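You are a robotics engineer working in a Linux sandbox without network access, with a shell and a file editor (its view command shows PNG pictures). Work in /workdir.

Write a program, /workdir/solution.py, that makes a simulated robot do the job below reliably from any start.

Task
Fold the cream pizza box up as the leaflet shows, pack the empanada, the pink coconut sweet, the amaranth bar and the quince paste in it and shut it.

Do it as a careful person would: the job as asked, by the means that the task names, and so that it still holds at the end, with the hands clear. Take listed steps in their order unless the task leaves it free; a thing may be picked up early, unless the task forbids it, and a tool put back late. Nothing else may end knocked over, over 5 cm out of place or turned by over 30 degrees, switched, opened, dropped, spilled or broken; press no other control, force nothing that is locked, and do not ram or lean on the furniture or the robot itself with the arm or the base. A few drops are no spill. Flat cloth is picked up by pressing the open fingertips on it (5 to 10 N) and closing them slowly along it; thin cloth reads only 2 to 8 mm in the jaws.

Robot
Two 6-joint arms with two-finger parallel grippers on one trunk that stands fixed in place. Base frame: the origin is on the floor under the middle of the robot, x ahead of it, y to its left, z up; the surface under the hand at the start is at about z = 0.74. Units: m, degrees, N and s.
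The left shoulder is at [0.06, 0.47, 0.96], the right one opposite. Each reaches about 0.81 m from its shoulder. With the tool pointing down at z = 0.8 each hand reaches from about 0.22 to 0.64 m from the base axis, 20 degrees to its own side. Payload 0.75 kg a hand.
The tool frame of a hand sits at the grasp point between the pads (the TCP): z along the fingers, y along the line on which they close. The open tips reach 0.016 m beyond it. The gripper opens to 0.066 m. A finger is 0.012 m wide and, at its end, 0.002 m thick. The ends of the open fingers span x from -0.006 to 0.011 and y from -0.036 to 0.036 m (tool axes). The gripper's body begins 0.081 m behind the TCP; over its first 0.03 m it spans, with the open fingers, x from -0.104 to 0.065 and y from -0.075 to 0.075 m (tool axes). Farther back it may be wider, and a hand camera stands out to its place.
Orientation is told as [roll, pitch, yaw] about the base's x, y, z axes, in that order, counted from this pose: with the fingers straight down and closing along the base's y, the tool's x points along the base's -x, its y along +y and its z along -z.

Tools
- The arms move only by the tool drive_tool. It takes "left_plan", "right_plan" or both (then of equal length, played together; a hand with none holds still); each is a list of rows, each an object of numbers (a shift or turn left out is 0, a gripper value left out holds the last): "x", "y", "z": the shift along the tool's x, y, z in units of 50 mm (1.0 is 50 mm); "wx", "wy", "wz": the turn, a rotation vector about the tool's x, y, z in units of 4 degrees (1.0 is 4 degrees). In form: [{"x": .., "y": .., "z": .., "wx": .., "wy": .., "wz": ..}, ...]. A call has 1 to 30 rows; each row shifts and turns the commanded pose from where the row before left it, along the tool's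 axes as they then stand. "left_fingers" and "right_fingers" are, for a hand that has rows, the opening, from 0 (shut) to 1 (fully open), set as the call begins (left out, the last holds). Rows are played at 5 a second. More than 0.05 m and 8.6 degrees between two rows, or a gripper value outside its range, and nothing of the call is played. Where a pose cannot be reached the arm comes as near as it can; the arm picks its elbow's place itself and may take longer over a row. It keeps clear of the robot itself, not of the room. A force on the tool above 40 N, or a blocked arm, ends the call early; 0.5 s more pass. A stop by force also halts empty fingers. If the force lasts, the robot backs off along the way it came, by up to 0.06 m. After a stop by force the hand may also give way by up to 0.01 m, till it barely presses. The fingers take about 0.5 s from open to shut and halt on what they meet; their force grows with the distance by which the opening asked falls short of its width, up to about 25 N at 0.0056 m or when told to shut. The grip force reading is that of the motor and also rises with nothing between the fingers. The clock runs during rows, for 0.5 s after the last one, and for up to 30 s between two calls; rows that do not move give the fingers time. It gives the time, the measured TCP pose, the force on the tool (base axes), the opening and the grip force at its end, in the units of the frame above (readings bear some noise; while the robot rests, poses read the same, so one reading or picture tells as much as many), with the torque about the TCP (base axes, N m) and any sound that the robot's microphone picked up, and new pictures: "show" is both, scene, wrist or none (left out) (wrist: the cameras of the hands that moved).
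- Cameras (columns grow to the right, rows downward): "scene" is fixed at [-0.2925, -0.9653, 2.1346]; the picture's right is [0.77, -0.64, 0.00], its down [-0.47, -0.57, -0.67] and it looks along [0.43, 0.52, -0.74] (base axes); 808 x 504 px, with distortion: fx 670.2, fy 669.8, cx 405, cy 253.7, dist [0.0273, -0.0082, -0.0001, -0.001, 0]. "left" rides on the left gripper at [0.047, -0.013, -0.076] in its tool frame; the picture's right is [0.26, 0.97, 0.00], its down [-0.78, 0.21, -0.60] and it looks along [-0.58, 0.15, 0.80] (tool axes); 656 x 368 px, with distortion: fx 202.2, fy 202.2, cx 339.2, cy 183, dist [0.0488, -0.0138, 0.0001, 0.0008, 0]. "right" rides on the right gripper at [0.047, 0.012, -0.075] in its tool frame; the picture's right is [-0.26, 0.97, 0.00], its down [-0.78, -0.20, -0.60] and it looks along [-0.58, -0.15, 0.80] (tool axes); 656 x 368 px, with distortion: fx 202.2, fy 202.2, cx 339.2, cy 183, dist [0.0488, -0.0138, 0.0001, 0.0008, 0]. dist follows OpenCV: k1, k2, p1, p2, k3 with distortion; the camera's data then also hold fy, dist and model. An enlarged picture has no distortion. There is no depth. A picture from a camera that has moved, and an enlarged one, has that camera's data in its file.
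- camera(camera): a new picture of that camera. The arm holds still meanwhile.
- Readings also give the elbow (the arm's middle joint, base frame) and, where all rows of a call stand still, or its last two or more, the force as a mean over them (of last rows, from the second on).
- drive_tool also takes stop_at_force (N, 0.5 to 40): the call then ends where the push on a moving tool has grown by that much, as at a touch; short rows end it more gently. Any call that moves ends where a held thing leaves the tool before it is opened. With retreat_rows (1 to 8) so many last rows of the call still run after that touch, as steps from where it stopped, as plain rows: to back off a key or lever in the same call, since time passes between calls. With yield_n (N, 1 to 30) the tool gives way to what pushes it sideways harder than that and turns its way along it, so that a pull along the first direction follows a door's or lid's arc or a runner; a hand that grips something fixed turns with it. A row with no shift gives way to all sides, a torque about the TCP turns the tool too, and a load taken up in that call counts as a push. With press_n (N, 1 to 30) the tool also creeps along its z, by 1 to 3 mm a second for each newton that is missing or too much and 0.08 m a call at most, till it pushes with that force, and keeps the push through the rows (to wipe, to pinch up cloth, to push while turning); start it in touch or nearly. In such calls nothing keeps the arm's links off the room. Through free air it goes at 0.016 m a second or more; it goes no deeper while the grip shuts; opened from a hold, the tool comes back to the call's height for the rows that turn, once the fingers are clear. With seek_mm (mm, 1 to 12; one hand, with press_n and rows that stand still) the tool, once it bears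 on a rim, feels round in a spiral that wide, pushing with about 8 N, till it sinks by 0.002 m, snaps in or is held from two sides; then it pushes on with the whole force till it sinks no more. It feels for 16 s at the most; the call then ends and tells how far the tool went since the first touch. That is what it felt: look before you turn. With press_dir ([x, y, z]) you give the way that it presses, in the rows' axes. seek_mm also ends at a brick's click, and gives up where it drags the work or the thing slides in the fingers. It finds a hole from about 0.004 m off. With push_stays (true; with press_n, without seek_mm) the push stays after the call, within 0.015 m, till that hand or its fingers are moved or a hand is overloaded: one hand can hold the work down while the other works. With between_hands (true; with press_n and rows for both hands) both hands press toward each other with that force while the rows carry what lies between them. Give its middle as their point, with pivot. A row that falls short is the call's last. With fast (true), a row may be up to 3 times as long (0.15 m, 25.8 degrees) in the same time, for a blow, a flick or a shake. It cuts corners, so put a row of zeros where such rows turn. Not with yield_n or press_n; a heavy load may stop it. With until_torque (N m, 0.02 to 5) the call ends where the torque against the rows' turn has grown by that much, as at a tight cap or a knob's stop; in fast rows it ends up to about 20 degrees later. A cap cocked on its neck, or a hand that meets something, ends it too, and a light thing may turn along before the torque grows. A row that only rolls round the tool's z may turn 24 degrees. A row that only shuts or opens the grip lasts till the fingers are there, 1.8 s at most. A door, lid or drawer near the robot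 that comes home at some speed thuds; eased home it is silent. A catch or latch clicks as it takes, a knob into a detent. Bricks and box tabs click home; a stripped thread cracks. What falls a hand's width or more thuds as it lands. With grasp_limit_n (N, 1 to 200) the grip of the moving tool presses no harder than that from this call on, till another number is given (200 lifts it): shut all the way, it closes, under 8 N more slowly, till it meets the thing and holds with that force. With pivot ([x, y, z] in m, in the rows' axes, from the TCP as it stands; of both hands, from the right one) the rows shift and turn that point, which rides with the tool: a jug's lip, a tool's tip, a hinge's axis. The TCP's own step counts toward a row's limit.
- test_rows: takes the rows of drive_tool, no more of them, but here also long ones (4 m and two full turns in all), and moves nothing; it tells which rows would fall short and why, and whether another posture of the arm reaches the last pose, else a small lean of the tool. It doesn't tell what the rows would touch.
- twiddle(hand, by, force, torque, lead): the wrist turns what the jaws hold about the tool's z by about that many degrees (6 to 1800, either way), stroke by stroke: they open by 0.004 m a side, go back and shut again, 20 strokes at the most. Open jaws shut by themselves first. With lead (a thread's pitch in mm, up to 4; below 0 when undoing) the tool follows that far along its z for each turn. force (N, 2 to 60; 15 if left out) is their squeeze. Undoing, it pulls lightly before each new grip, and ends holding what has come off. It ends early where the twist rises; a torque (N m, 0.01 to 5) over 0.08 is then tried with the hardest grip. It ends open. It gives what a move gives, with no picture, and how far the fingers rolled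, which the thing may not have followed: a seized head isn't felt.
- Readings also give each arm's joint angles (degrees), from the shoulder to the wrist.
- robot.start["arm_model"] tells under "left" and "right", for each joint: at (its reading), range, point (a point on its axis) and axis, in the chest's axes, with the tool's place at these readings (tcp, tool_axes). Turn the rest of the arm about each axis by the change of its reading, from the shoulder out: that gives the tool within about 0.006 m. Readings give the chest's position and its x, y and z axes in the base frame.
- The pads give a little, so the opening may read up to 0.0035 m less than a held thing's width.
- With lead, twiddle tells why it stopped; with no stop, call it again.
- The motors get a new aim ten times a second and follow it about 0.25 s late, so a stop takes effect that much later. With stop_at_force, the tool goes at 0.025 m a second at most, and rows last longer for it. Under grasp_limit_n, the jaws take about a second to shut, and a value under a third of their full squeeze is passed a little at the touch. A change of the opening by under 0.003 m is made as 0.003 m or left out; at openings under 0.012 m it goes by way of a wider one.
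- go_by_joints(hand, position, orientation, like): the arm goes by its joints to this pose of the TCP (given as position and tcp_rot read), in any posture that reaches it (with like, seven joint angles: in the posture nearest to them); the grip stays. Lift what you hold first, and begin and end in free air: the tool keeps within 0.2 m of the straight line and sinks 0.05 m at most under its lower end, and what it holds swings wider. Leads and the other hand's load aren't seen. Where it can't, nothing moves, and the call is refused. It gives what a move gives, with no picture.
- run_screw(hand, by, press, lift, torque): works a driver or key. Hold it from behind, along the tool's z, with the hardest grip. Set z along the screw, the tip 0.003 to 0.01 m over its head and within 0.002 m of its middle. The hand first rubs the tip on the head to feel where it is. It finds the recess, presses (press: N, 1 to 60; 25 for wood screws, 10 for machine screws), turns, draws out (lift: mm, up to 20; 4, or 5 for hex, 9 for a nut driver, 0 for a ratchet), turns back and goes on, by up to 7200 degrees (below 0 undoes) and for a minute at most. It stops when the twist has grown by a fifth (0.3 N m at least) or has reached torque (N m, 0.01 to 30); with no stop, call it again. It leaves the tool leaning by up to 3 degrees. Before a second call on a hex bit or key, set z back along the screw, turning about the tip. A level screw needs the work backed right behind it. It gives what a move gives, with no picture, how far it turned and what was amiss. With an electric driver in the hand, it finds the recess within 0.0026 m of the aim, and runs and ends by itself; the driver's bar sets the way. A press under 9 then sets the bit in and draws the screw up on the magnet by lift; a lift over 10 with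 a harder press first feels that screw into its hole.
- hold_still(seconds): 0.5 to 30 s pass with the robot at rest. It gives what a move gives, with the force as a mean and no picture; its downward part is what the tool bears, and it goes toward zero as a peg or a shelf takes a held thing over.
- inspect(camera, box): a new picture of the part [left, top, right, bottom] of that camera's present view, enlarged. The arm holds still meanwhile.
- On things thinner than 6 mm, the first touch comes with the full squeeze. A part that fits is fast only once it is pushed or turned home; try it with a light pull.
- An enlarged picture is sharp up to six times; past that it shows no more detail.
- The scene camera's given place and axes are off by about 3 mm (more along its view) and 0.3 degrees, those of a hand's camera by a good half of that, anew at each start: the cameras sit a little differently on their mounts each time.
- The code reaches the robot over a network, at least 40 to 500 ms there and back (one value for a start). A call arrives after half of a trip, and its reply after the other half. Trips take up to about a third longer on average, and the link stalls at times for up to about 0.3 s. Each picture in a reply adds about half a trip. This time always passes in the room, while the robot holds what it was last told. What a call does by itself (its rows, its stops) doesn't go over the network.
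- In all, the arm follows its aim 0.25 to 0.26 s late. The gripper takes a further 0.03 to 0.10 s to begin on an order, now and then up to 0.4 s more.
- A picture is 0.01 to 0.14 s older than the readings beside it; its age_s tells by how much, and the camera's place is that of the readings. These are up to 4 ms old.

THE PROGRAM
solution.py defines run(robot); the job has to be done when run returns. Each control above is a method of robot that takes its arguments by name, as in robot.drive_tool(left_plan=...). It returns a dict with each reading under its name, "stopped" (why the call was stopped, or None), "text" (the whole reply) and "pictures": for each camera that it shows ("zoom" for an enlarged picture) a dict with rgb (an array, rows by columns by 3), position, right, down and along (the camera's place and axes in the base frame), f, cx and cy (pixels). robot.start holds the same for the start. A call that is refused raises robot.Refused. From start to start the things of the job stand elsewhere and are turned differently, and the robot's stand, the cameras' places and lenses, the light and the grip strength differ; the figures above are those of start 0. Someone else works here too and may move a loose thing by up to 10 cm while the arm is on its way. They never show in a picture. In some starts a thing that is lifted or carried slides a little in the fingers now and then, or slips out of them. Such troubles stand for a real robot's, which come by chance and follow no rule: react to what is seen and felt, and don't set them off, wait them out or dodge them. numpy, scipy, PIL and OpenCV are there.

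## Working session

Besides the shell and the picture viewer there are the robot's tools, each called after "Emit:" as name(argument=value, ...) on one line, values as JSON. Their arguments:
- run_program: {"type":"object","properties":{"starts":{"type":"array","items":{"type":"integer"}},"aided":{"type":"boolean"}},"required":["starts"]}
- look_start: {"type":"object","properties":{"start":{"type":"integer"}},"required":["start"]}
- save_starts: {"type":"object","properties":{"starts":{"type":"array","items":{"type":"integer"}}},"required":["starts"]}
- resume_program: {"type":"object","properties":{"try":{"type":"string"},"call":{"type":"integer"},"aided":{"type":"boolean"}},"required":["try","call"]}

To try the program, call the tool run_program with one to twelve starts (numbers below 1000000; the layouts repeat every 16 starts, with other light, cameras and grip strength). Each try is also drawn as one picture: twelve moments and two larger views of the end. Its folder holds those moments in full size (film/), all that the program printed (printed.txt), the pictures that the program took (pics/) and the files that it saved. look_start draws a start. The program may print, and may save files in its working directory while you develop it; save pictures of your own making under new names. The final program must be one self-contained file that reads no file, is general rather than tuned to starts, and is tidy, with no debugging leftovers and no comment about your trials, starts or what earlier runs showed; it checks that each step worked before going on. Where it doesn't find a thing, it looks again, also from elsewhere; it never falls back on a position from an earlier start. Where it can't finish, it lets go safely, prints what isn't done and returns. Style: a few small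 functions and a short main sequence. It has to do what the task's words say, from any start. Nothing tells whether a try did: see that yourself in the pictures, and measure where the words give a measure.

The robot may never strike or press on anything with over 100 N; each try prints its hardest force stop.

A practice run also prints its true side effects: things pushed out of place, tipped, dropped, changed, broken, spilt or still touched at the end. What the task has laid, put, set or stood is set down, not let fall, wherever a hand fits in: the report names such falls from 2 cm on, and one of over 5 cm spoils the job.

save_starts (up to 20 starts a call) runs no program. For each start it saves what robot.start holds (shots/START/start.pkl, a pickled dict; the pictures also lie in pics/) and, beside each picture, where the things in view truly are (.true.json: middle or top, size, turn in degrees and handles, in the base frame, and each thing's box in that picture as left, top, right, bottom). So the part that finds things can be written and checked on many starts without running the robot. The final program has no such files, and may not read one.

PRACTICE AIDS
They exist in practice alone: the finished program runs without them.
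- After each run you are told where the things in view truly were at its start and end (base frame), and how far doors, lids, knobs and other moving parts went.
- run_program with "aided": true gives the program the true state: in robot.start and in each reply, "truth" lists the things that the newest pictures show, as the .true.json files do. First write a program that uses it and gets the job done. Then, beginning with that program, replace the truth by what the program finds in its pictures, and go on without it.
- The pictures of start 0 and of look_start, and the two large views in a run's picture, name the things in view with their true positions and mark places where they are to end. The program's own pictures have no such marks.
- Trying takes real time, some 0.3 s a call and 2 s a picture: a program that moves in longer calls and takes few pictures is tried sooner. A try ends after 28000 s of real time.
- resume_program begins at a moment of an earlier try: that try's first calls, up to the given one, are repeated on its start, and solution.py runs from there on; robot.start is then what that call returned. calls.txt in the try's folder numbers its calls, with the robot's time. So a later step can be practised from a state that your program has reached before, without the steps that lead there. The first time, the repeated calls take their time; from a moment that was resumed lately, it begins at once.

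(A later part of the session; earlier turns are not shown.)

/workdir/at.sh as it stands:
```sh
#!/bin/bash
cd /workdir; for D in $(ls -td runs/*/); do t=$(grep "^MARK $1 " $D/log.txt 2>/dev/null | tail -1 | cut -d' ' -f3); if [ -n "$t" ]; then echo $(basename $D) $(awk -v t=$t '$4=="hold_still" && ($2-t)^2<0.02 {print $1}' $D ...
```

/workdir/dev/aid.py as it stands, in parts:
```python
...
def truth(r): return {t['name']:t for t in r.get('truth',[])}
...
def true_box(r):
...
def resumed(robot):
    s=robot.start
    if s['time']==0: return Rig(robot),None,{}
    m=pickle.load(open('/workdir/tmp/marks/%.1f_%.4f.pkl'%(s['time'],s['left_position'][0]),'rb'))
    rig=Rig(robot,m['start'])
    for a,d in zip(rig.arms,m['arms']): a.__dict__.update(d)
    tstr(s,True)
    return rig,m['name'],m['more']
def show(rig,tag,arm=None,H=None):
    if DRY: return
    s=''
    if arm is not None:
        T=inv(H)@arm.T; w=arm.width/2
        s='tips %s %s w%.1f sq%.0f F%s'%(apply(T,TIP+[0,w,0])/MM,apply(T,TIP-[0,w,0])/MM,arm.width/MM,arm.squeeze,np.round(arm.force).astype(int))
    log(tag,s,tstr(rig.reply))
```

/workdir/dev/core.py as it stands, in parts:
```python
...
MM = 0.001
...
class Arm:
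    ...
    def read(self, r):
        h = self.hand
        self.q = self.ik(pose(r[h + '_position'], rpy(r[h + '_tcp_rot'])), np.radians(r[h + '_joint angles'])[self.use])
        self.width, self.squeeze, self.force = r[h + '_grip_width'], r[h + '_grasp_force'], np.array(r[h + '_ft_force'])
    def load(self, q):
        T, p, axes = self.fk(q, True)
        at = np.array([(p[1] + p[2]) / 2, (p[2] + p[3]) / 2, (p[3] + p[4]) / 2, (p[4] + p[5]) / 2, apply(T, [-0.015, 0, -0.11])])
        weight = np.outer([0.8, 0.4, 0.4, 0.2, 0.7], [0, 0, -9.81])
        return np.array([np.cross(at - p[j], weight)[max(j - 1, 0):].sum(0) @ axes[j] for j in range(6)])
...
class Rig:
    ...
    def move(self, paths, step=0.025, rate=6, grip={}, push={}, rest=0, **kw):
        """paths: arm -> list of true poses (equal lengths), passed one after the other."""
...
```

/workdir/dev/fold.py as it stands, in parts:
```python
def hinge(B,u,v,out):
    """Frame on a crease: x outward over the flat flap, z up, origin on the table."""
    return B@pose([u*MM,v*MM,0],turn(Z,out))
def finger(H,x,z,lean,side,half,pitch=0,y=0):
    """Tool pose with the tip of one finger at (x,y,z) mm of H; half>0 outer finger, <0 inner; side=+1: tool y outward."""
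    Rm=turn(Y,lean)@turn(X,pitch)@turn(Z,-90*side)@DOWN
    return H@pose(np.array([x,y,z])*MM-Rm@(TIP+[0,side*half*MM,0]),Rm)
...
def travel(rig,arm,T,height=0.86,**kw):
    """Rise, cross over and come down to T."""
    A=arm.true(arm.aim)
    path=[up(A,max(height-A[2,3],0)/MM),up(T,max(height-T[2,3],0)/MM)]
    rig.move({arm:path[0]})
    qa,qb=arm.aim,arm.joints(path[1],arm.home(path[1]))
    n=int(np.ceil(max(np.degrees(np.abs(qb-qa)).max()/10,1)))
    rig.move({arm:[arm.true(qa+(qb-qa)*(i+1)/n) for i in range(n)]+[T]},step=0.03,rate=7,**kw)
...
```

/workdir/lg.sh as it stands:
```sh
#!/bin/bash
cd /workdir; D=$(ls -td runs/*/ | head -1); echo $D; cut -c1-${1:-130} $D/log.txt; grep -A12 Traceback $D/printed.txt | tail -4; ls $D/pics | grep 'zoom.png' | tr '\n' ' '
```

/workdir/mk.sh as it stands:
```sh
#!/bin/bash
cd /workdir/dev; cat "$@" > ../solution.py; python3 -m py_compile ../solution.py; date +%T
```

```bash
cd /workdir; ./lg.sh | grep -v '^  \(off\|open\|held\)'
```

```text
runs/016_start1/
== place
placed  box(408,111,742|1 t0) 
MARK place 12.6 box(408,111,742|1 t0) SL0 SR0 FL0 BL0 BR0 FW0 BW0 LID0 WL0 WR0 
== lift
 crimp from 0 to 26 anchor 11 h 0
  press tips [-10.4  -0.2   4.2] [55.  -0.5  0.1] w65.6 sq0 F[ 5 -6 19] box(408,111,742|1 t0) 
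  close 60.9 tips [-2.8 -0.5  3.1] [49.9 -0.9  0.4] w52.8 sq0 F[-8  4 18] box(407,111,741|1 t0) 
  to 26 roll 17 w 59.6 tips [-3.2 -0.4  3.6] [46.3 -0.8 19.2] w51.8 sq2 F[-16  11  20] box(407,111,741|1 t0) SL22 
 crimp from 4 to 52 anchor 11 h 3
  press tips [-9.2  1.   3. ] [56.7  0.5  0.1] w66.0 sq0 F[ 3 -6 20] box(416,111,741|1 t0) 
  close 60.7 tips [-7.9  0.8  3.1] [50.1  0.2  0.6] w58.0 sq8 F[-8  5 17] box(415,111,741|1 t0) 
  to 28 roll 17 w 59.2 tips [-8.1  0.8  3.5] [45.6  0.2 19.8] w56.2 sq11 F[-13   9  18] box(415,111,741|1 t0) SL28 
  to 52 roll 36 w 56.1 tips [-6.6  0.7  4. ] [34.8  0.3 34.8] w51.6 sq10 F[-19  12  22] box(415,111,741|1 t0) SL51 
 crimp from 0 to 26 anchor 11 h 0
  press tips [52.   1.1  0.1] [-12.6   1.    4.4] w64.8 sq0 F[-6  3 22] box(423,112,742|2 t0) 
  close 60.9 tips [48.5  1.6  0.6] [-5.4  1.5  3.4] w54.0 sq4 F[ 22 -12   6] box(423,112,741|2 t0) 
  to 26 roll 17 w 59.6 tips [37.5  4.2 18.3] [-10.    3.7   4. ] w49.6 sq0 F[ 16 -10   6] box(417,112,741|2 t0) 
 crimp from 0 to 26 anchor 11 h 0
  press tips [54.3 -0.3  0.2] [-10.6  -0.3   3.8] w65.0 sq0 F[12 -8 22] box(412,112,742|2 t0) 
  close 60.9 tips [47.8  1.3  0.6] [-8.1  1.6  3.4] w56.0 sq7 F[ 18 -10   6] box(412,112,741|2 t0) 
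  to 26 roll 17 w 59.6 tips [37.  4. 18.] [-10.5   3.3   3.6] w49.6 sq0 F[ 15 -10   5] box(407,113,741|3 t0) 
 crimp from 0 to 26 anchor 11 h 0
  press tips [52.9  1.4  0.2] [-11.8   1.1   4.2] w64.8 sq0 F[10 -7 22] box(404,112,742|3 t0) 
  close 60.9 tips [46.   2.4  0.7] [-6.6  2.4  3.5] w52.6 sq8 F[16 -8  4] box(402,112,742|3 t0) 
  to 26 roll 17 w 59.6 tips [37.9  4.4 18.3] [-9.6  3.9  3.9] w49.6 sq0 F[12 -8  5] box(399,112,741|4 t0) 
 crimp from 0 to 26 anchor 11 h 0
  press tips [53.7 -1.2  0.1] [-11.4  -1.3   3.5] w65.2 sq0 F[ 9 -7 21] box(395,111,742|4 t0) 
  close 60.9 tips [45.8  1.   0.5] [-8.2  1.1  3.4] w54.0 sq6 F[ 19 -11   5] box(393,112,741|4 t0) 
  to 26 roll 17 w 59.5 tips [37.3  3.5 18.4] [-10.1   2.9   3.8] w49.6 sq0 F[15 -9  5] box(388,112,741|4 t0) 
 crimp from 0 to 26 anchor 11 h 0
  press tips [54.7 -1.3  0.1] [-10.3  -1.5   3.5] w65.0 sq0 F[ 2 -4 21] box(384,112,742|4 t0) 
  close 60.9 tips [48.2 -0.4  0.6] [-5.8 -0.4  3.3] w54.0 sq5 F[ 18 -10   5] box(385,112,741|4 t0) 
  to 26 roll 17 w 59.6 tips [38.2  2.7 18.2] [-9.2  2.   3.7] w49.6 sq0 F[13 -9  6] box(379,113,741|5 t0) 
 crimp from 0 to 26 anchor 11 h 0
  press tips [54.  -0.1  0.2] [-10.7  -0.1   4.2] w64.8 sq0 F[ 7 -5 24] box(375,112,742|5 t0) 
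  close 60.9 tips [47.4  0.3  0.8] [-4.8  0.3  3.5] w52.2 sq7 F[14 -7  4] box(374,113,741|5 t0) 
  to 26 roll 17 w 59.6 tips [38.5  3.2 18.2] [-9.   2.6  3.8] w49.6 sq0 F[ 14 -11   5] box(368,114,741|5 t0) 
MARK lift 128.1 box(363,113,742|5 t0) SL25 SR0 FR0 BL0 BR0 FW0 WT0 BW0 LID0 WR0 
== sides
SHORT chest axes: [[1.0, 0.0, 0.0002], [0.0, 1.0, -0.0001], [-0.0002, 0.0001, 1.0]]
 touch tips [ 5.9  0.7 22.4] [50.   0.8 16.2] w44.6 sq0 F[ 2 -2  4] box(363,113,741|5 t0) 
 swept tips [-64.1  -5.1  39.9] [-19.9  -5.   33.8] w44.6 sq0 F[-7  8  4] box(363,113,741|5 t0) 
 more 160 tips [-72.4  -5.3  27.8] [-28.2  -5.2  21.8] w44.6 sq0 F[-7  7  5] box(363,113,741|5 t0) 
 held tips [-75.   -3.   28.3] [-30.8  -2.8  22.1] w44.6 sq0 F[-4  2  4] box(363,113,741|5 t0) 
 off tips [-9.2 -4.5 73.5] [35.  -4.4 67.5] w44.6 sq0 F[ 0  2 -8] box(363,113,741|5 t0) 
 touch tips [36.7  5.6  6.4] [-6.3  5.4 18.2] w44.6 sq0 F[16 -8 -6] box(363,113,741|5 t0) 
 swept tips [-40.8   4.2  35.3] [-83.9   4.2  46.8] w44.6 sq0 F[ 9 -6 -3] box(363,113,741|5 t0) 
 held tips [-41.8   4.   36.1] [-84.9   4.2  47.6] w44.6 sq0 F[ 1 -2 -4] box(363,113,741|5 t0) 
 off tips [14.6  4.4 67.1] [-28.5   4.4  78.7] w44.6 sq0 F[-2  1 -8] box(363,113,741|5 t0) 
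MARK sides 194.1 box(363,113,741|5 t0) SL25 SR0 FL0 FR0 BR0 FW0 WT0 IW0 BW0 WR0 
== back
 ear tips [-58.3  67.2  41.8] [-58.3  67.2  41.8] w0.0 sq18 F[-7  9  4] box(363,113,741|5 t0) 
 off tips [-63.8 116.   73.6] [-63.8 116.   73.6] w0.0 sq18 F[-2  2 -9] box(363,113,741|5 t0) 
 ear tips [37.7 67.9 41.2] [37.7 67.9 41.2] w0.0 sq17 F[-9  8  2] box(363,113,741|5 t0) 
 off tips [ 44.4 116.6  73.7] [ 44.4 116.6  73.7] w0.0 sq17 F[-3  1 -8] box(363,113,741|5 t0) 
MARK back 248.1 box(398,62,741|3 t0) SL25 SR0 FL0 BL0 BR0 FW0 WT0 IW0 BW0 LID0 
== inner
 crimp from 0 to 26 anchor 6 h 0
  press tips [-4.6 -1.   4.2] [61.1 -1.4  0.4] w65.8 sq0 F[ 2  2 23] box(399,60,741|3 t0) 
  close 61.9 tips [-0.4 -0.9  3.3] [58.7 -1.3  0.4] w59.2 sq8 F[ -5 -12  23] box(399,60,741|3 t0) 
  to 26 roll 19 w 60.8 tips [-0.1 -1.1  3.6] [52.4 -1.5 22.6] w55.8 sq8 F[-15 -24  24] box(399,60,741|3 t0) WT13 IW13 
STOPPED stopped in row 2 (right hand): the force on the tool passed its limit at 40 N (the readings are from after the stop); the 
 crimp from 0 to 26 anchor 6 h 1
  press tips [-6.8 -0.7  4.5] [58.5 -0.9  0.6] w65.4 sq0 F[ 4  3 15] box(400,59,742|3 t0) 
  close 61.9 tips [-1.  -0.6  3.3] [54.9 -0.8  0.5] w56.0 sq8 F[ -4 -10  15] box(400,59,742|3 t0) 
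  to 26 roll 19 w 60.8 tips [-4.1  0.3  4.2] [47.5 -0.2 22.5] w54.8 sq6 F[-10 -17  14] box(401,63,742|2 t0) WT13 IW12 
 crimp from 0 to 26 anchor 6 h 1
  press tips [-7.6 -1.   4.4] [57.3 -1.3  0.4] w65.0 sq0 F[ 1  2 15] box(401,66,742|2 t0) 
  close 61.9 tips [-2.7 -1.2  3.1] [55.2 -1.5  0.4] w58.0 sq9 F[ -8 -11  16] box(401,66,742|2 t0) 
  to 26 roll 19 w 60.8 tips [-6.   0.2  4. ] [47.4 -0.2 22.9] w56.6 sq8 F[-10 -18  15] box(403,70,741|2 t0) WT13 IW13 
 crimp from 0 to 26 anchor 6 h 1
  press tips [-7.9 -0.6  4.6] [56.7 -1.1  0.7] w64.8 sq0 F[ 9 10 18] box(403,71,741|2 t0) 
  close 61.9 tips [-1.7 -0.4  3.4] [55.1 -1.   0.7] w56.8 sq8 F[-4 -9 17] box(403,71,742|2 t0) 
  to 26 roll 19 w 60.8 tips [-4.9  1.2  4.1] [47.4  0.8 22.8] w55.6 sq8 F[-12 -19  15] box(405,75,741|2 t0) WT13 IW13 
 crimp from 0 to 26 anchor 6 h 0
  press tips [-8.5 -0.3  4.4] [57.  -0.7  0.4] w65.6 sq0 F[ 5  6 18] box(405,78,742|2 t0) 
  close 61.9 tips [-2.9 -0.7  3.5] [55.  -1.   0.8] w58.0 sq8 F[-5 -9 17] box(405,78,742|2 t0) 
  to 26 roll 19 w 60.8 tips [-6.2  1.3  4. ] [47.2  1.  22.8] w56.6 sq8 F[-11 -20  16] box(407,81,741|2 t0) WT13 IW13 
 crimp from 0 to 26 anchor 6 h 1
STOPPED stopped in row 1 (right hand): the force on the tool passed its limit at 40 N (the readings are from after the stop); the 
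  press tips [-8.2 -0.8  4.7] [57.3 -1.   0.8] w65.6 sq0 F[0 0 1] box(407,83,741|2 t0) 
  close 61.9 tips [ 0.9 -0.   3.6] [54.8 -0.5  0.7] w54.0 sq6 F[-10 -14  12] box(407,84,742|2 t0) 
  to 26 roll 19 w 60.8 tips [-3.8  1.7  4.2] [46.1  1.5 21.3] w52.8 sq2 F[-10 -20  10] box(409,89,742|3 t0) WT12 IW11 
MARK inner 328.4 box(408,93,742|2 t0) SL25 SR0 FL0 FR0 BL0 BR0 FW0 WT0 IW0 BW0 
== ears
 ear tips [-42.  -61.9  47.4] [-42.  -61.9  47.4] w0.0 sq15 F[ -9 -14   2] box(408,93,742|2 t0) 
 off tips [ -50.5 -108.5   78.6] [ -50.5 -108.5   78.6] w0.0 sq15 F[ 0  2 -7] box(408,93,742|2 t0) 
    for su in (-1,1): turn_ear(rig,R,box(),su,-1,130)
                      ~~~~~~~~^^^^^^^^^^^^^^^^^^^^^^^
  File "solution.py", line 277, in turn_ear
    travel(rig,arm,at(-42,48),grip={arm:0})
011_zoom.png 107_zoom.png 134_zoom.png 157_zoom.png 219_zoom.png 
```

```bash
cd /workdir; ./at.sh place; cat > dev/e5.py <<'E'
def run(robot):
    rig,at,more=resumed(robot); L,R=rig.arms
    box=lambda: true_box(rig.reply)
    ang=lambda n: truth(rig.reply)['cream pizza box '+n]['now']
    for name,u,v,out,side,length in (('right side',81.5,55,0,1,49.2),('right lid wing',77.3,230,0,1,40.7)):
        for N,S in ((15,5),(15,8),(22,5),(22,8),(22,12),(28,8),(28,12)):
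            H=hinge(box(),u,v,out); a=60-length
            at=lambda roll,w,z=0: finger(H,-a,3+z+2*np.sin(np.radians(max(roll,0))),-roll,side,-w/2)
            travel(rig,L,at(-2.4,66,12),height=0.77,grip={L:0.066},grasp_limit_n=S)
            if N==15 and S==5: robot.camera(camera='scene')
            rig.move({L:[at(-2.4,66,4),at(-2.4,66)]},step=0.004)
            P={L:-Z*N}
            rig.move({L:at(-2.4,66)},push=P); show(rig,'N%d S%d press'%(N,S),L,H)
            rig.move({L:at(-2.4,57)},push=P,grip={L:0.040},rest=6); show(rig,'   close',L,H)
            w=L.width/MM
            rig.move({L:at(5,w)},push=P,rate=3,rest=5); show(rig,'   lift %.1f'%ang(name),L,H)
            rig.move({L:at(-1,w)},push={L:-Z*8},rate=3,grip={L:(w+3)*MM})
            rig.move({L:at(-1,w,12)})
E
./mk.sh core.py aid.py cal.py fold.py e5.py
```

```text
016_start1 11
12:11:45
```

Emit:
resume_program(try="016_start1", call=11, aided=true)

```text
start 1: the program crashed; ended at 13 s after 0 calls; force stops 0; side effects: none; picture: runs/017_start1/film.png
truly, at the start (base frame, m): cream pizza box middle [0.428, 0.063, 0.741], turned 1.0 degrees; empanada middle [0.444, -0.359, 0.759], turned -163.0 degrees; cream pizza box inside top [0.428, 0.065, 0.743], turned 1.0 degrees; pink coconut sweet middle [0.413, -0.279, 0.759], turned 107.0 degrees; amaranth bar middle [0.512, -0.249, 0.758], turned -167.0 degrees; quince paste middle [0.542, -0.328, 0.758], turned -159.0 degrees; cream pizza box left side middle [0.322, 0.062, 0.741], turned to 0.0 degrees (shut 90.0, open 0.0); sweets board middle [0.478, -0.303, 0.744], turned 107.0 degrees; cream pizza box left front ear middle [0.323, -0.05, 0.741], turned to -0.0 degrees (shut 90.0, open 0.0); cream pizza box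 front wall middle [0.429, -0.048, 0.741], turned to -0.0 degrees (shut 90.0, open 0.0); cream pizza box wall top middle [0.429, -0.076, 0.741], turned to -0.0 degrees (shut 90.0, open 0.0); cream pizza box left back ear middle [0.321, 0.173, 0.741], turned to 0.0 degrees (shut 90.0, open 0.0); cream pizza box back wall middle [0.427, 0.175, 0.741], turned to -0.0 degrees (shut 90.0, open 0.0); cream pizza box inner wall middle [0.43, -0.103, 0.741], turned to 0.0 degrees (shut 90.0, open 0.0); cream pizza box right side middle [0.534, 0.065, 0.741], turned to 0.0 degrees (shut 90.0, open 0.0); cream pizza box right front ear middle [0.535, -0.048, 0.741], turned to -0.0 degrees (shut 90.0, open 0.0)
truly, at the end (base frame, m): cream pizza box middle [0.408, 0.111, 0.742], turned 1.0 degrees; empanada middle [0.444, -0.359, 0.759], turned -163.0 degrees; cream pizza box inside top [0.408, 0.113, 0.743], turned 1.0 degrees; pink coconut sweet middle [0.413, -0.279, 0.759], turned 107.0 degrees; amaranth bar middle [0.512, -0.249, 0.758], turned -167.0 degrees; quince paste middle [0.542, -0.328, 0.758], turned -159.0 degrees; cream pizza box back wall middle [0.406, 0.223, 0.742], turned to 0.0 degrees (shut 90.0, open 0.0); cream pizza box left back ear middle [0.3, 0.221, 0.742], turned to 0.0 degrees (shut 90.0, open 0.0); cream pizza box left side middle [0.302, 0.11, 0.742], turned to 0.0 degrees (shut 90.0, open 0.0); cream pizza box right back ear middle [0.512, 0.223, 0.742], turned to 0.0 degrees (shut 90.0, open 0.0); cream pizza box right side middle [0.514, 0.113, 0.742], turned to 0.0 degrees (shut 90.0, open 0.0); cream pizza box lid middle [0.405, 0.329, 0.742], turned to -0.0 degrees (shut 90.0, open 0.0); cream pizza box front wall middle [0.409, 0.0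, 0.742], turned to 0.0 degrees (shut 90.0, open 0.0); cream pizza box left lid wing middle [0.309, 0.331, 0.742], turned to 0.0 degrees (shut 90.0, open 0.0); cream pizza box right lid wing middle [0.501, 0.333, 0.742], turned to 0.0 degrees (shut 90.0, open 0.0); cream pizza box left front ear middle [0.303, -0.002, 0.742], turned to 0.0 degrees (shut 90.0, open 0.0)
truly, parts that move: cream pizza box left side turns from 90 (shut) to 0 (open) degrees: 0 at the start, 0 to 0 on the way, 0 at the end; cream pizza box left front ear turns from 90 (shut) to 0 (open) degrees: -0 at the start, -0 to -0 on the way, 0 at the end; cream pizza box front wall turns from 90 (shut) to 0 (open) degrees: -0 at the start, -0 to -0 on the way, 0 at the end; cream pizza box wall top turns from 90 (shut) to 0 (open) degrees: -0 at the start, -0 to -0 on the way, -0 at the end; cream pizza box left back ear turns from 90 (shut) to 0 (open) degrees: 0 at the start, 0 to 0 on the way, 0 at the end; cream pizza box back wall turns from 90 (shut) to 0 (open) degrees: -0 at the start, -0 to -0 on the way, 0 at the end; cream pizza box inner wall turns from 90 (shut) to 0 (open) degrees: 0 at the start, 0 to 0 on the way, 0 at the end; cream pizza box right side turns from 90 (shut) to 0 (open) degrees: 0 at the start, 0 to 0 on the way, 0 at the end
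Traceback (most recent call last):
  File "solution.py", line 306, in run
    rig,at,more=resumed(robot); L,R=rig.arms
                ~~~~~~~^^^^^^^
  File "solution.py", line 174, in resumed
    m=pickle.load(open('/workdir/tmp/marks/%.1f_%.4f.pkl'%(s['time'],s['left_position'][0]),'rb'))
                  ~~~~^^^^^^^^^^^^^^^^^^^^^^^^^^^^^^^^^^^^^^^^^^^^^^^^^^^^^^^^^^^^^^^^^^^^^^^^^^^
FileNotFoundError: [Errno 2] No such file or directory: '/workdir/tmp/marks/12.6_0.4042.pkl'
```

```bash
cd /workdir; ./lg.sh | sed 's/741|/|/; s/742|/|/; s/tips //'
```

```text
runs/017_start1/
  File "solution.py", line 174, in resumed
    m=pickle.load(open('/workdir/tmp/marks/%.1f_%.4f.pkl'%(s['time'],s['left_position'][0]),'rb'))
                  ~~~~^^^^^^^^^^^^^^^^^^^^^^^^^^^^^^^^^^^^^^^^^^^^^^^^^^^^^^^^^^^^^^^^^^^^^^^^^^^
FileNotFoundError: [Errno 2] No such file or directory: '/workdir/tmp/marks/12.6_0.4042.pkl'ls: cannot access 'runs/017_start1//pics': No such file or directory
```

```bash
cd /workdir; ls tmp/marks; python3 - <<'E'
s=open('dev/aid.py').read()
s=s.replace("""    m=pickle.load(open('/workdir/tmp/marks/%.1f_%.4f.pkl'%(s['time'],s['left_position'][0]),'rb'))""","""    off=lambda f: abs(float(f.split('_')[0])-s['time'])+1000*abs(float(f.split('_')[1][:-4])-s['left_position'][0])
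    f=min(os.listdir('/workdir/tmp/marks'),key=off); assert off(f)<1.5,f
    m=pickle.load(open('/workdir/tmp/marks/'+f,'rb'))""")
open('dev/aid.py','w').write(s)
E
./mk.sh core.py aid.py cal.py fold.py e5.py
```

```text
12.0_0.4029.pkl
12.6_0.4041.pkl
128.1_0.4679.pkl
15.2_0.4030.pkl
194.1_0.4378.pkl
248.1_0.3885.pkl
328.4_0.3909.pkl
12:12:51
```

Emit:
resume_program(try="016_start1", call=11, aided=true)

```text
start 1: the program ran to its end; ended at 173 s after 115 calls; force stops 1, the hardest at 40 N; side effects: none; picture: runs/018_start1/film.png
truly, at the start (base frame, m): cream pizza box middle [0.428, 0.063, 0.741], turned 1.0 degrees; empanada middle [0.444, -0.359, 0.759], turned -163.0 degrees; cream pizza box inside top [0.428, 0.065, 0.743], turned 1.0 degrees; pink coconut sweet middle [0.413, -0.279, 0.759], turned 107.0 degrees; amaranth bar middle [0.512, -0.249, 0.758], turned -167.0 degrees; quince paste middle [0.542, -0.328, 0.758], turned -159.0 degrees; cream pizza box left side middle [0.322, 0.062, 0.741], turned to 0.0 degrees (shut 90.0, open 0.0); sweets board middle [0.478, -0.303, 0.744], turned 107.0 degrees; cream pizza box left front ear middle [0.323, -0.05, 0.741], turned to -0.0 degrees (shut 90.0, open 0.0); cream pizza box front wall middle [0.429, -0.048, 0.741], turned to -0.0 degrees (shut 90.0, open 0.0); cream pizza box wall top middle [0.429, -0.076, 0.741], turned to -0.0 degrees (shut 90.0, open 0.0); cream pizza box left back ear middle [0.321, 0.173, 0.741], turned to 0.0 degrees (shut 90.0, open 0.0); cream pizza box back wall middle [0.427, 0.175, 0.741], turned to -0.0 degrees (shut 90.0, open 0.0); cream pizza box inner wall middle [0.43, -0.103, 0.741], turned to 0.0 degrees (shut 90.0, open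 0.0); cream pizza box right side middle [0.534, 0.065, 0.741], turned to 0.0 degrees (shut 90.0, open 0.0); cream pizza box right front ear middle [0.535, -0.048, 0.741], turned to -0.0 degrees (shut 90.0, open 0.0)
truly, at the end (base frame, m): cream pizza box middle [0.33, 0.124, 0.742], turned 11.0 degrees; empanada middle [0.444, -0.359, 0.759], turned -163.0 degrees; cream pizza box inside top [0.329, 0.126, 0.743], turned 11.0 degrees; pink coconut sweet middle [0.413, -0.279, 0.759], turned 107.0 degrees; amaranth bar middle [0.512, -0.249, 0.758], turned -167.0 degrees; quince paste middle [0.542, -0.328, 0.758], turned -159.0 degrees; cream pizza box right lid wing middle [0.381, 0.359, 0.742], turned to 0.0 degrees (shut 90.0, open 0.0); cream pizza box lid middle [0.288, 0.338, 0.741], turned to 0.0 degrees (shut 90.0, open 0.0); cream pizza box right back ear middle [0.412, 0.254, 0.742], turned to 0.1 degrees (shut 90.0, open 0.0); cream pizza box lid flap middle [0.268, 0.437, 0.742], turned to 0.1 degrees (shut 90.0, open 0.0); cream pizza box back wall middle [0.308, 0.234, 0.742], turned to -0.0 degrees (shut 90.0, open 0.0); cream pizza box left lid wing middle [0.193, 0.322, 0.742], turned to 0.0 degrees (shut 90.0, open 0.0); cream pizza box right side middle [0.434, 0.145, 0.742], turned to 0.1 degrees (shut 90.0, open 0.0); cream pizza box left back ear middle [0.204, 0.213, 0.742], turned to 0.0 degrees (shut 90.0, open 0.0); sweets board middle [0.478, -0.303, 0.744], turned 107.0 degrees; cream pizza box left side middle [0.226, 0.104, 0.742], turned to 0.0 degrees (shut 90.0, open 0.0)
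truly, parts that move: cream pizza box left side turns from 90 (shut) to 0 (open) degrees: 0 at the start, 0 to 0 on the way, 0 at the end; cream pizza box left front ear turns from 90 (shut) to 0 (open) degrees: -0 at the start, -0 to -0 on the way, 0 at the end; cream pizza box front wall turns from 90 (shut) to 0 (open) degrees: -0 at the start, -0 to 0.1 on the way, 0.1 at the end; cream pizza box wall top turns from 90 (shut) to 0 (open) degrees: -0 at the start, -0 to -0 on the way, -0 at the end; cream pizza box left back ear turns from 90 (shut) to 0 (open) degrees: 0 at the start, 0 to 0 on the way, 0 at the end; cream pizza box back wall turns from 90 (shut) to 0 (open) degrees: -0 at the start, -0.1 to -0 on the way, -0 at the end; cream pizza box inner wall turns from 90 (shut) to 0 (open) degrees: 0 at the start, 0 to 0 on the way, -0 at the end; cream pizza box right side turns from 90 (shut) to 0 (open) degrees: 0 at the start, 0 to 8.9 on the way, 0.1 at the end
```

```bash
cd /workdir; ./lg.sh | sed 's/741|/|/; s/742|/|/; s/tips //'
```

```text
runs/018_start1/
N15 S5 press [55.7 -1.2  0.5] [-10.2  -0.9   3. ] w66.0 sq0 F[ 0  0 18] box(408,111,|1 t0) 
   close [46.   0.7  0.9] [-12.2   0.6   3.2] w58.2 sq3 F[ 18 -11   5] box(406,112,|1 t0) 
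   lift 8.4 [44.9  1.6  8.1] [-12.7   1.4   3.3] w57.8 sq7 F[ 15 -10   6] box(406,113,|1 t0) SR8 
N15 S8 press [56.4 -2.   0.5] [-9.2 -1.9  3.1] w65.6 sq0 F[11 -8 20] box(404,113,|1 t0) SR0 
   close [45.4  0.4  0.9] [-12.2   0.2   3.2] w57.6 sq6 F[12 -8  5] box(401,115,|1 t0) 
   lift 8.6 [44.4  0.9  8.3] [-12.6   0.7   3.5] w57.2 sq6 F[ 16 -11   6] box(401,115,|1 t0) SR9 
N22 S5 press [55.1 -0.6  0.2] [-10.9  -0.5   3. ] w66.0 sq0 F[ 8 -6 29] box(399,116,|1 t0) SR0 
   close [47.1  0.8  0.9] [-12.3   0.6   3.2] w59.4 sq6 F[ 17 -11  12] box(398,117,|1 t0) 
   lift 8.3 [45.7  1.7  7.9] [-13.3   1.3   3.5] w59.2 sq6 F[ 16 -11  11] box(397,117,|2 t0) SR8 
N22 S8 press [55.8 -0.4  0.6] [-9.8 -0.2  3.1] w65.6 sq0 F[13 -8 26] box(396,118,|1 t0) SR0 
   close [45.1  1.7  0.6] [-12.4   1.4   3.1] w57.6 sq7 F[ 20 -11   9] box(394,119,|2 t0) 
   lift 8.6 [44.   2.4  8.2] [-13.3   2.    3.7] w57.4 sq6 F[ 16 -10  11] box(393,119,|2 t0) SR9 
N22 S12 press [55.9 -0.7  0.7] [-9.8 -0.8  3.3] w65.8 sq0 F[ 2 -2 24] box(391,120,|2 t0) SR0 
   close [44.9  1.8  0.8] [-11.8   1.3   3.3] w56.8 sq10 F[14 -9 10] box(389,122,|2 t0) 
   lift 8.9 [43.7  2.2  8.2] [-12.5   1.8   3.4] w56.4 sq11 F[14 -9 10] box(388,122,|2 t0) SR9 
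STOPPED stopped in row 1 (left hand): the force on the tool passed its limit at 40 N (the readings are from after the stop); the c
N28 S8 press [56.6 -0.5  0.7] [-9.4 -0.5  3.3] w66.0 sq0 F[-6  4  1] box(385,123,|2 t0) SR0 
   close [45.3  2.4  1.5] [-11.8   2.    3.4] w57.2 sq6 F[ 17 -11   9] box(383,124,|2 t0) 
   lift 8.3 [43.3  3.4  8.1] [-13.5   3.    3.5] w57.0 sq6 F[ 16 -10   9] box(382,125,|2 t0) SR8 
N28 S12 press [55.8 -0.9  0.6] [-9.7 -0.9  3. ] w65.6 sq0 F[ 15 -10  23] box(379,125,|2 t0) SR0 
   close [44.4  1.8  1.3] [-11.9   1.5   3.2] w56.4 sq10 F[ 17 -10   9] box(376,127,|3 t0) 
   lift 7.6 [41.2  3.3  8. ] [-13.4   3.1   3.5] w54.8 sq10 F[15 -9  9] box(374,128,|3 t0) SR8 
N15 S5 press [46.1 -0.9  0.9] [-19.2  -0.9   3.4] w65.4 sq0 F[ 4  1 13] box(371,128,|3 t0) SR0 
   close [38.4 -1.   1.1] [-20.4  -1.2   3.4] w58.8 sq3 F[13 -2 -1] box(370,127,|3 t0) 
   lift 0.4 [25.5 -1.9  6.9] [-14.1  -1.9   3.7] w39.8 sq0 F[ 9 -3 -2] box(371,128,|2 t0) 
N15 S8 press [49.1 -2.5  0.9] [-16.5  -2.3   3.2] w65.6 sq0 F[ 7 -2  8] box(369,127,|3 t0) 
   close [32.4 -1.5  2. ] [-13.5  -1.7   3.6] w46.0 sq3 F[12 -3 -2] box(365,126,|4 t0) 
   lift 1.3 [21.6 -0.6  7.1] [-18.   -0.9   3.8] w39.8 sq0 F[13 -2 -2] box(359,126,|5 t0) 
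N22 S5 press [46.1 -2.1  0.5] [-19.2  -2.1   3.2] w65.4 sq0 F[ 6 -2 19] box(358,125,|5 t0) 
   close [37.8 -1.9  1.2] [-20.3  -1.9   3.3] w58.2 sq6 F[15 -3  2] box(357,125,|5 t0) 
   lift 10.8 [35.4 -0.7  8. ] [-22.   -1.    3.5] w57.6 sq5 F[14 -4  2] box(356,126,|6 t0) WR11 
N22 S8 press [49.1 -3.3  0.9] [-16.   -3.5   3.1] w65.2 sq0 F[ 4 -1 15] box(355,126,|6 t0) WR0 
   close [36.2 -1.8  1.4] [-19.   -2.2   3.3] w55.2 sq6 F[ 7 -1  2] box(353,126,|6 t0) 
   lift 9.3 [31.9 -0.8  7.8] [-19.5  -1.1   3.4] w51.6 sq6 F[12 -3  4] box(350,126,|7 t0) WR9 
N22 S12 press [45.9 -2.5  0.5] [-19.   -2.5   3. ] w65.0 sq0 F[11 -4 19] box(349,126,|7 t0) WR0 
   close [26.3 -1.   1.7] [-13.2  -1.    3.4] w39.6 sq0 F[ 9 -3  3] box(342,124,|9 t0) 
   lift 1.2 [18.  -0.1  6.9] [-20.6  -0.1   3.5] w38.8 sq0 F[13 -2  3] box(339,124,|10 t0) 
N28 S8 press [46.4 -1.5  0.7] [-18.9  -1.7   3.1] w65.4 sq0 F[11 -2 24] box(338,123,|10 t0) 
   close [37.1 -0.8  1.5] [-20.   -1.    3.4] w57.2 sq7 F[13 -2  8] box(337,124,|10 t0) WR2 
   lift 10.6 [34.6  0.4  8. ] [-22.   -0.1   3.6] w56.8 sq6 F[13 -3  7] box(336,124,|10 t0) WR11 
N28 S12 press [48.5 -3.2  0.7] [-17.   -3.3   2.9] w65.6 sq0 F[ 5 -3 22] box(335,124,|11 t0) WR0 
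   close [37.8 -2.8  1.6] [-18.   -3.    3.4] w55.8 sq10 F[10 -3  6] box(334,124,|11 t0) 
   lift 9.0 [33.5 -0.4  7.9] [-20.7  -0.8   3.5] w54.4 sq11 F[13 -2  6] box(331,125,|11 t0) WR9 
```

```bash
cd /workdir && ls -la . dev && cat mk.sh lg.sh at.sh
```

```text
.:
total 88
drwxr-xr-x  9 agent agent  4096 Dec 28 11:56 .
drwxr-xr-x 22 root  root   4096 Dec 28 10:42 ..
drwxr-xr-x  2 agent agent  4096 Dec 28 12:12 __pycache__
-rwxr-xr-x  1 agent agent   261 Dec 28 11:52 at.sh
drwxr-xr-x  2 agent agent  4096 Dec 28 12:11 dev
-rw-r--r--  1 agent agent  3491 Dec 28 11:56 dry.py
-rw-r--r--  1 agent agent  1136 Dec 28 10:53 geo.py
-rwxr-xr-x  1 agent agent   184 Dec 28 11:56 lg.sh
-rwxr-xr-x  1 agent agent   103 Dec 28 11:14 mk.sh
-rw-r--r--  1 agent agent   732 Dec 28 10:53 mont.py
drwxr-xr-x  2 agent agent  4096 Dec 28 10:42 pics
-rw-r--r--  1 agent agent  1325 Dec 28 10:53 rect.py
drwxr-xr-x 20 agent agent  4096 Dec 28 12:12 runs
drwxr-xr-x 18 agent agent  4096 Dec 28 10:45 shots
-rw-r--r--  1 agent agent 20270 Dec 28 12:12 solution.py
drwxr-xr-x  3 agent agent  4096 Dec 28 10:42 start0
drwxr-xr-x  3 agent agent  4096 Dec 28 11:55 tmp

dev:
total 64
drwxr-xr-x 2 agent agent 4096 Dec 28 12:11 .
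drwxr-xr-x 9 agent agent 4096 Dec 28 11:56 ..
-rw-r--r-- 1 agent agent 2902 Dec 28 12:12 aid.py
-rw-r--r-- 1 agent agent 1806 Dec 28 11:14 cal.py
-rw-r--r-- 1 agent agent 7404 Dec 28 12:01 core.py
-rw-r--r-- 1 agent agent 2407 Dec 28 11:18 e1.py
-rw-r--r-- 1 agent agent 2726 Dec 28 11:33 e2.py
-rw-r--r-- 1 agent agent  571 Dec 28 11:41 e3.py
-rw-r--r-- 1 agent agent 2359 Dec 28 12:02 e4.py
-rw-r--r-- 1 agent agent 1130 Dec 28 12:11 e5.py
-rw-r--r-- 1 agent agent 3232 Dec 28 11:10 flatfit.py
-rw-r--r-- 1 agent agent 7028 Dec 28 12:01 fold.py
-rw-r--r-- 1 agent agent 1827 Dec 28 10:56 kin.py
-rw-r--r-- 1 agent agent  832 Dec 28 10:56 lib0.py
#!/bin/bash
cd /workdir/dev; cat "$@" > ../solution.py; python3 -m py_compile ../solution.py; date +%T
#!/bin/bash
cd /workdir; D=$(ls -td runs/*/ | head -1); echo $D; cut -c1-${1:-130} $D/log.txt; grep -A12 Traceback $D/printed.txt | tail -4; ls $D/pics | grep 'zoom.png' | tr '\n' ' '
#!/bin/bash
cd /workdir; for D in $(ls -td runs/*/); do t=$(grep "^MARK $1 " $D/log.txt 2>/dev/null | tail -1 | cut -d' ' -f3); if [ -n "$t" ]; then echo $(basename $D) $(awk -v t=$t '$4=="hold_still" && ($2-t)^2<0.02 {print $1}' $D/calls.txt); break; fi; done
```

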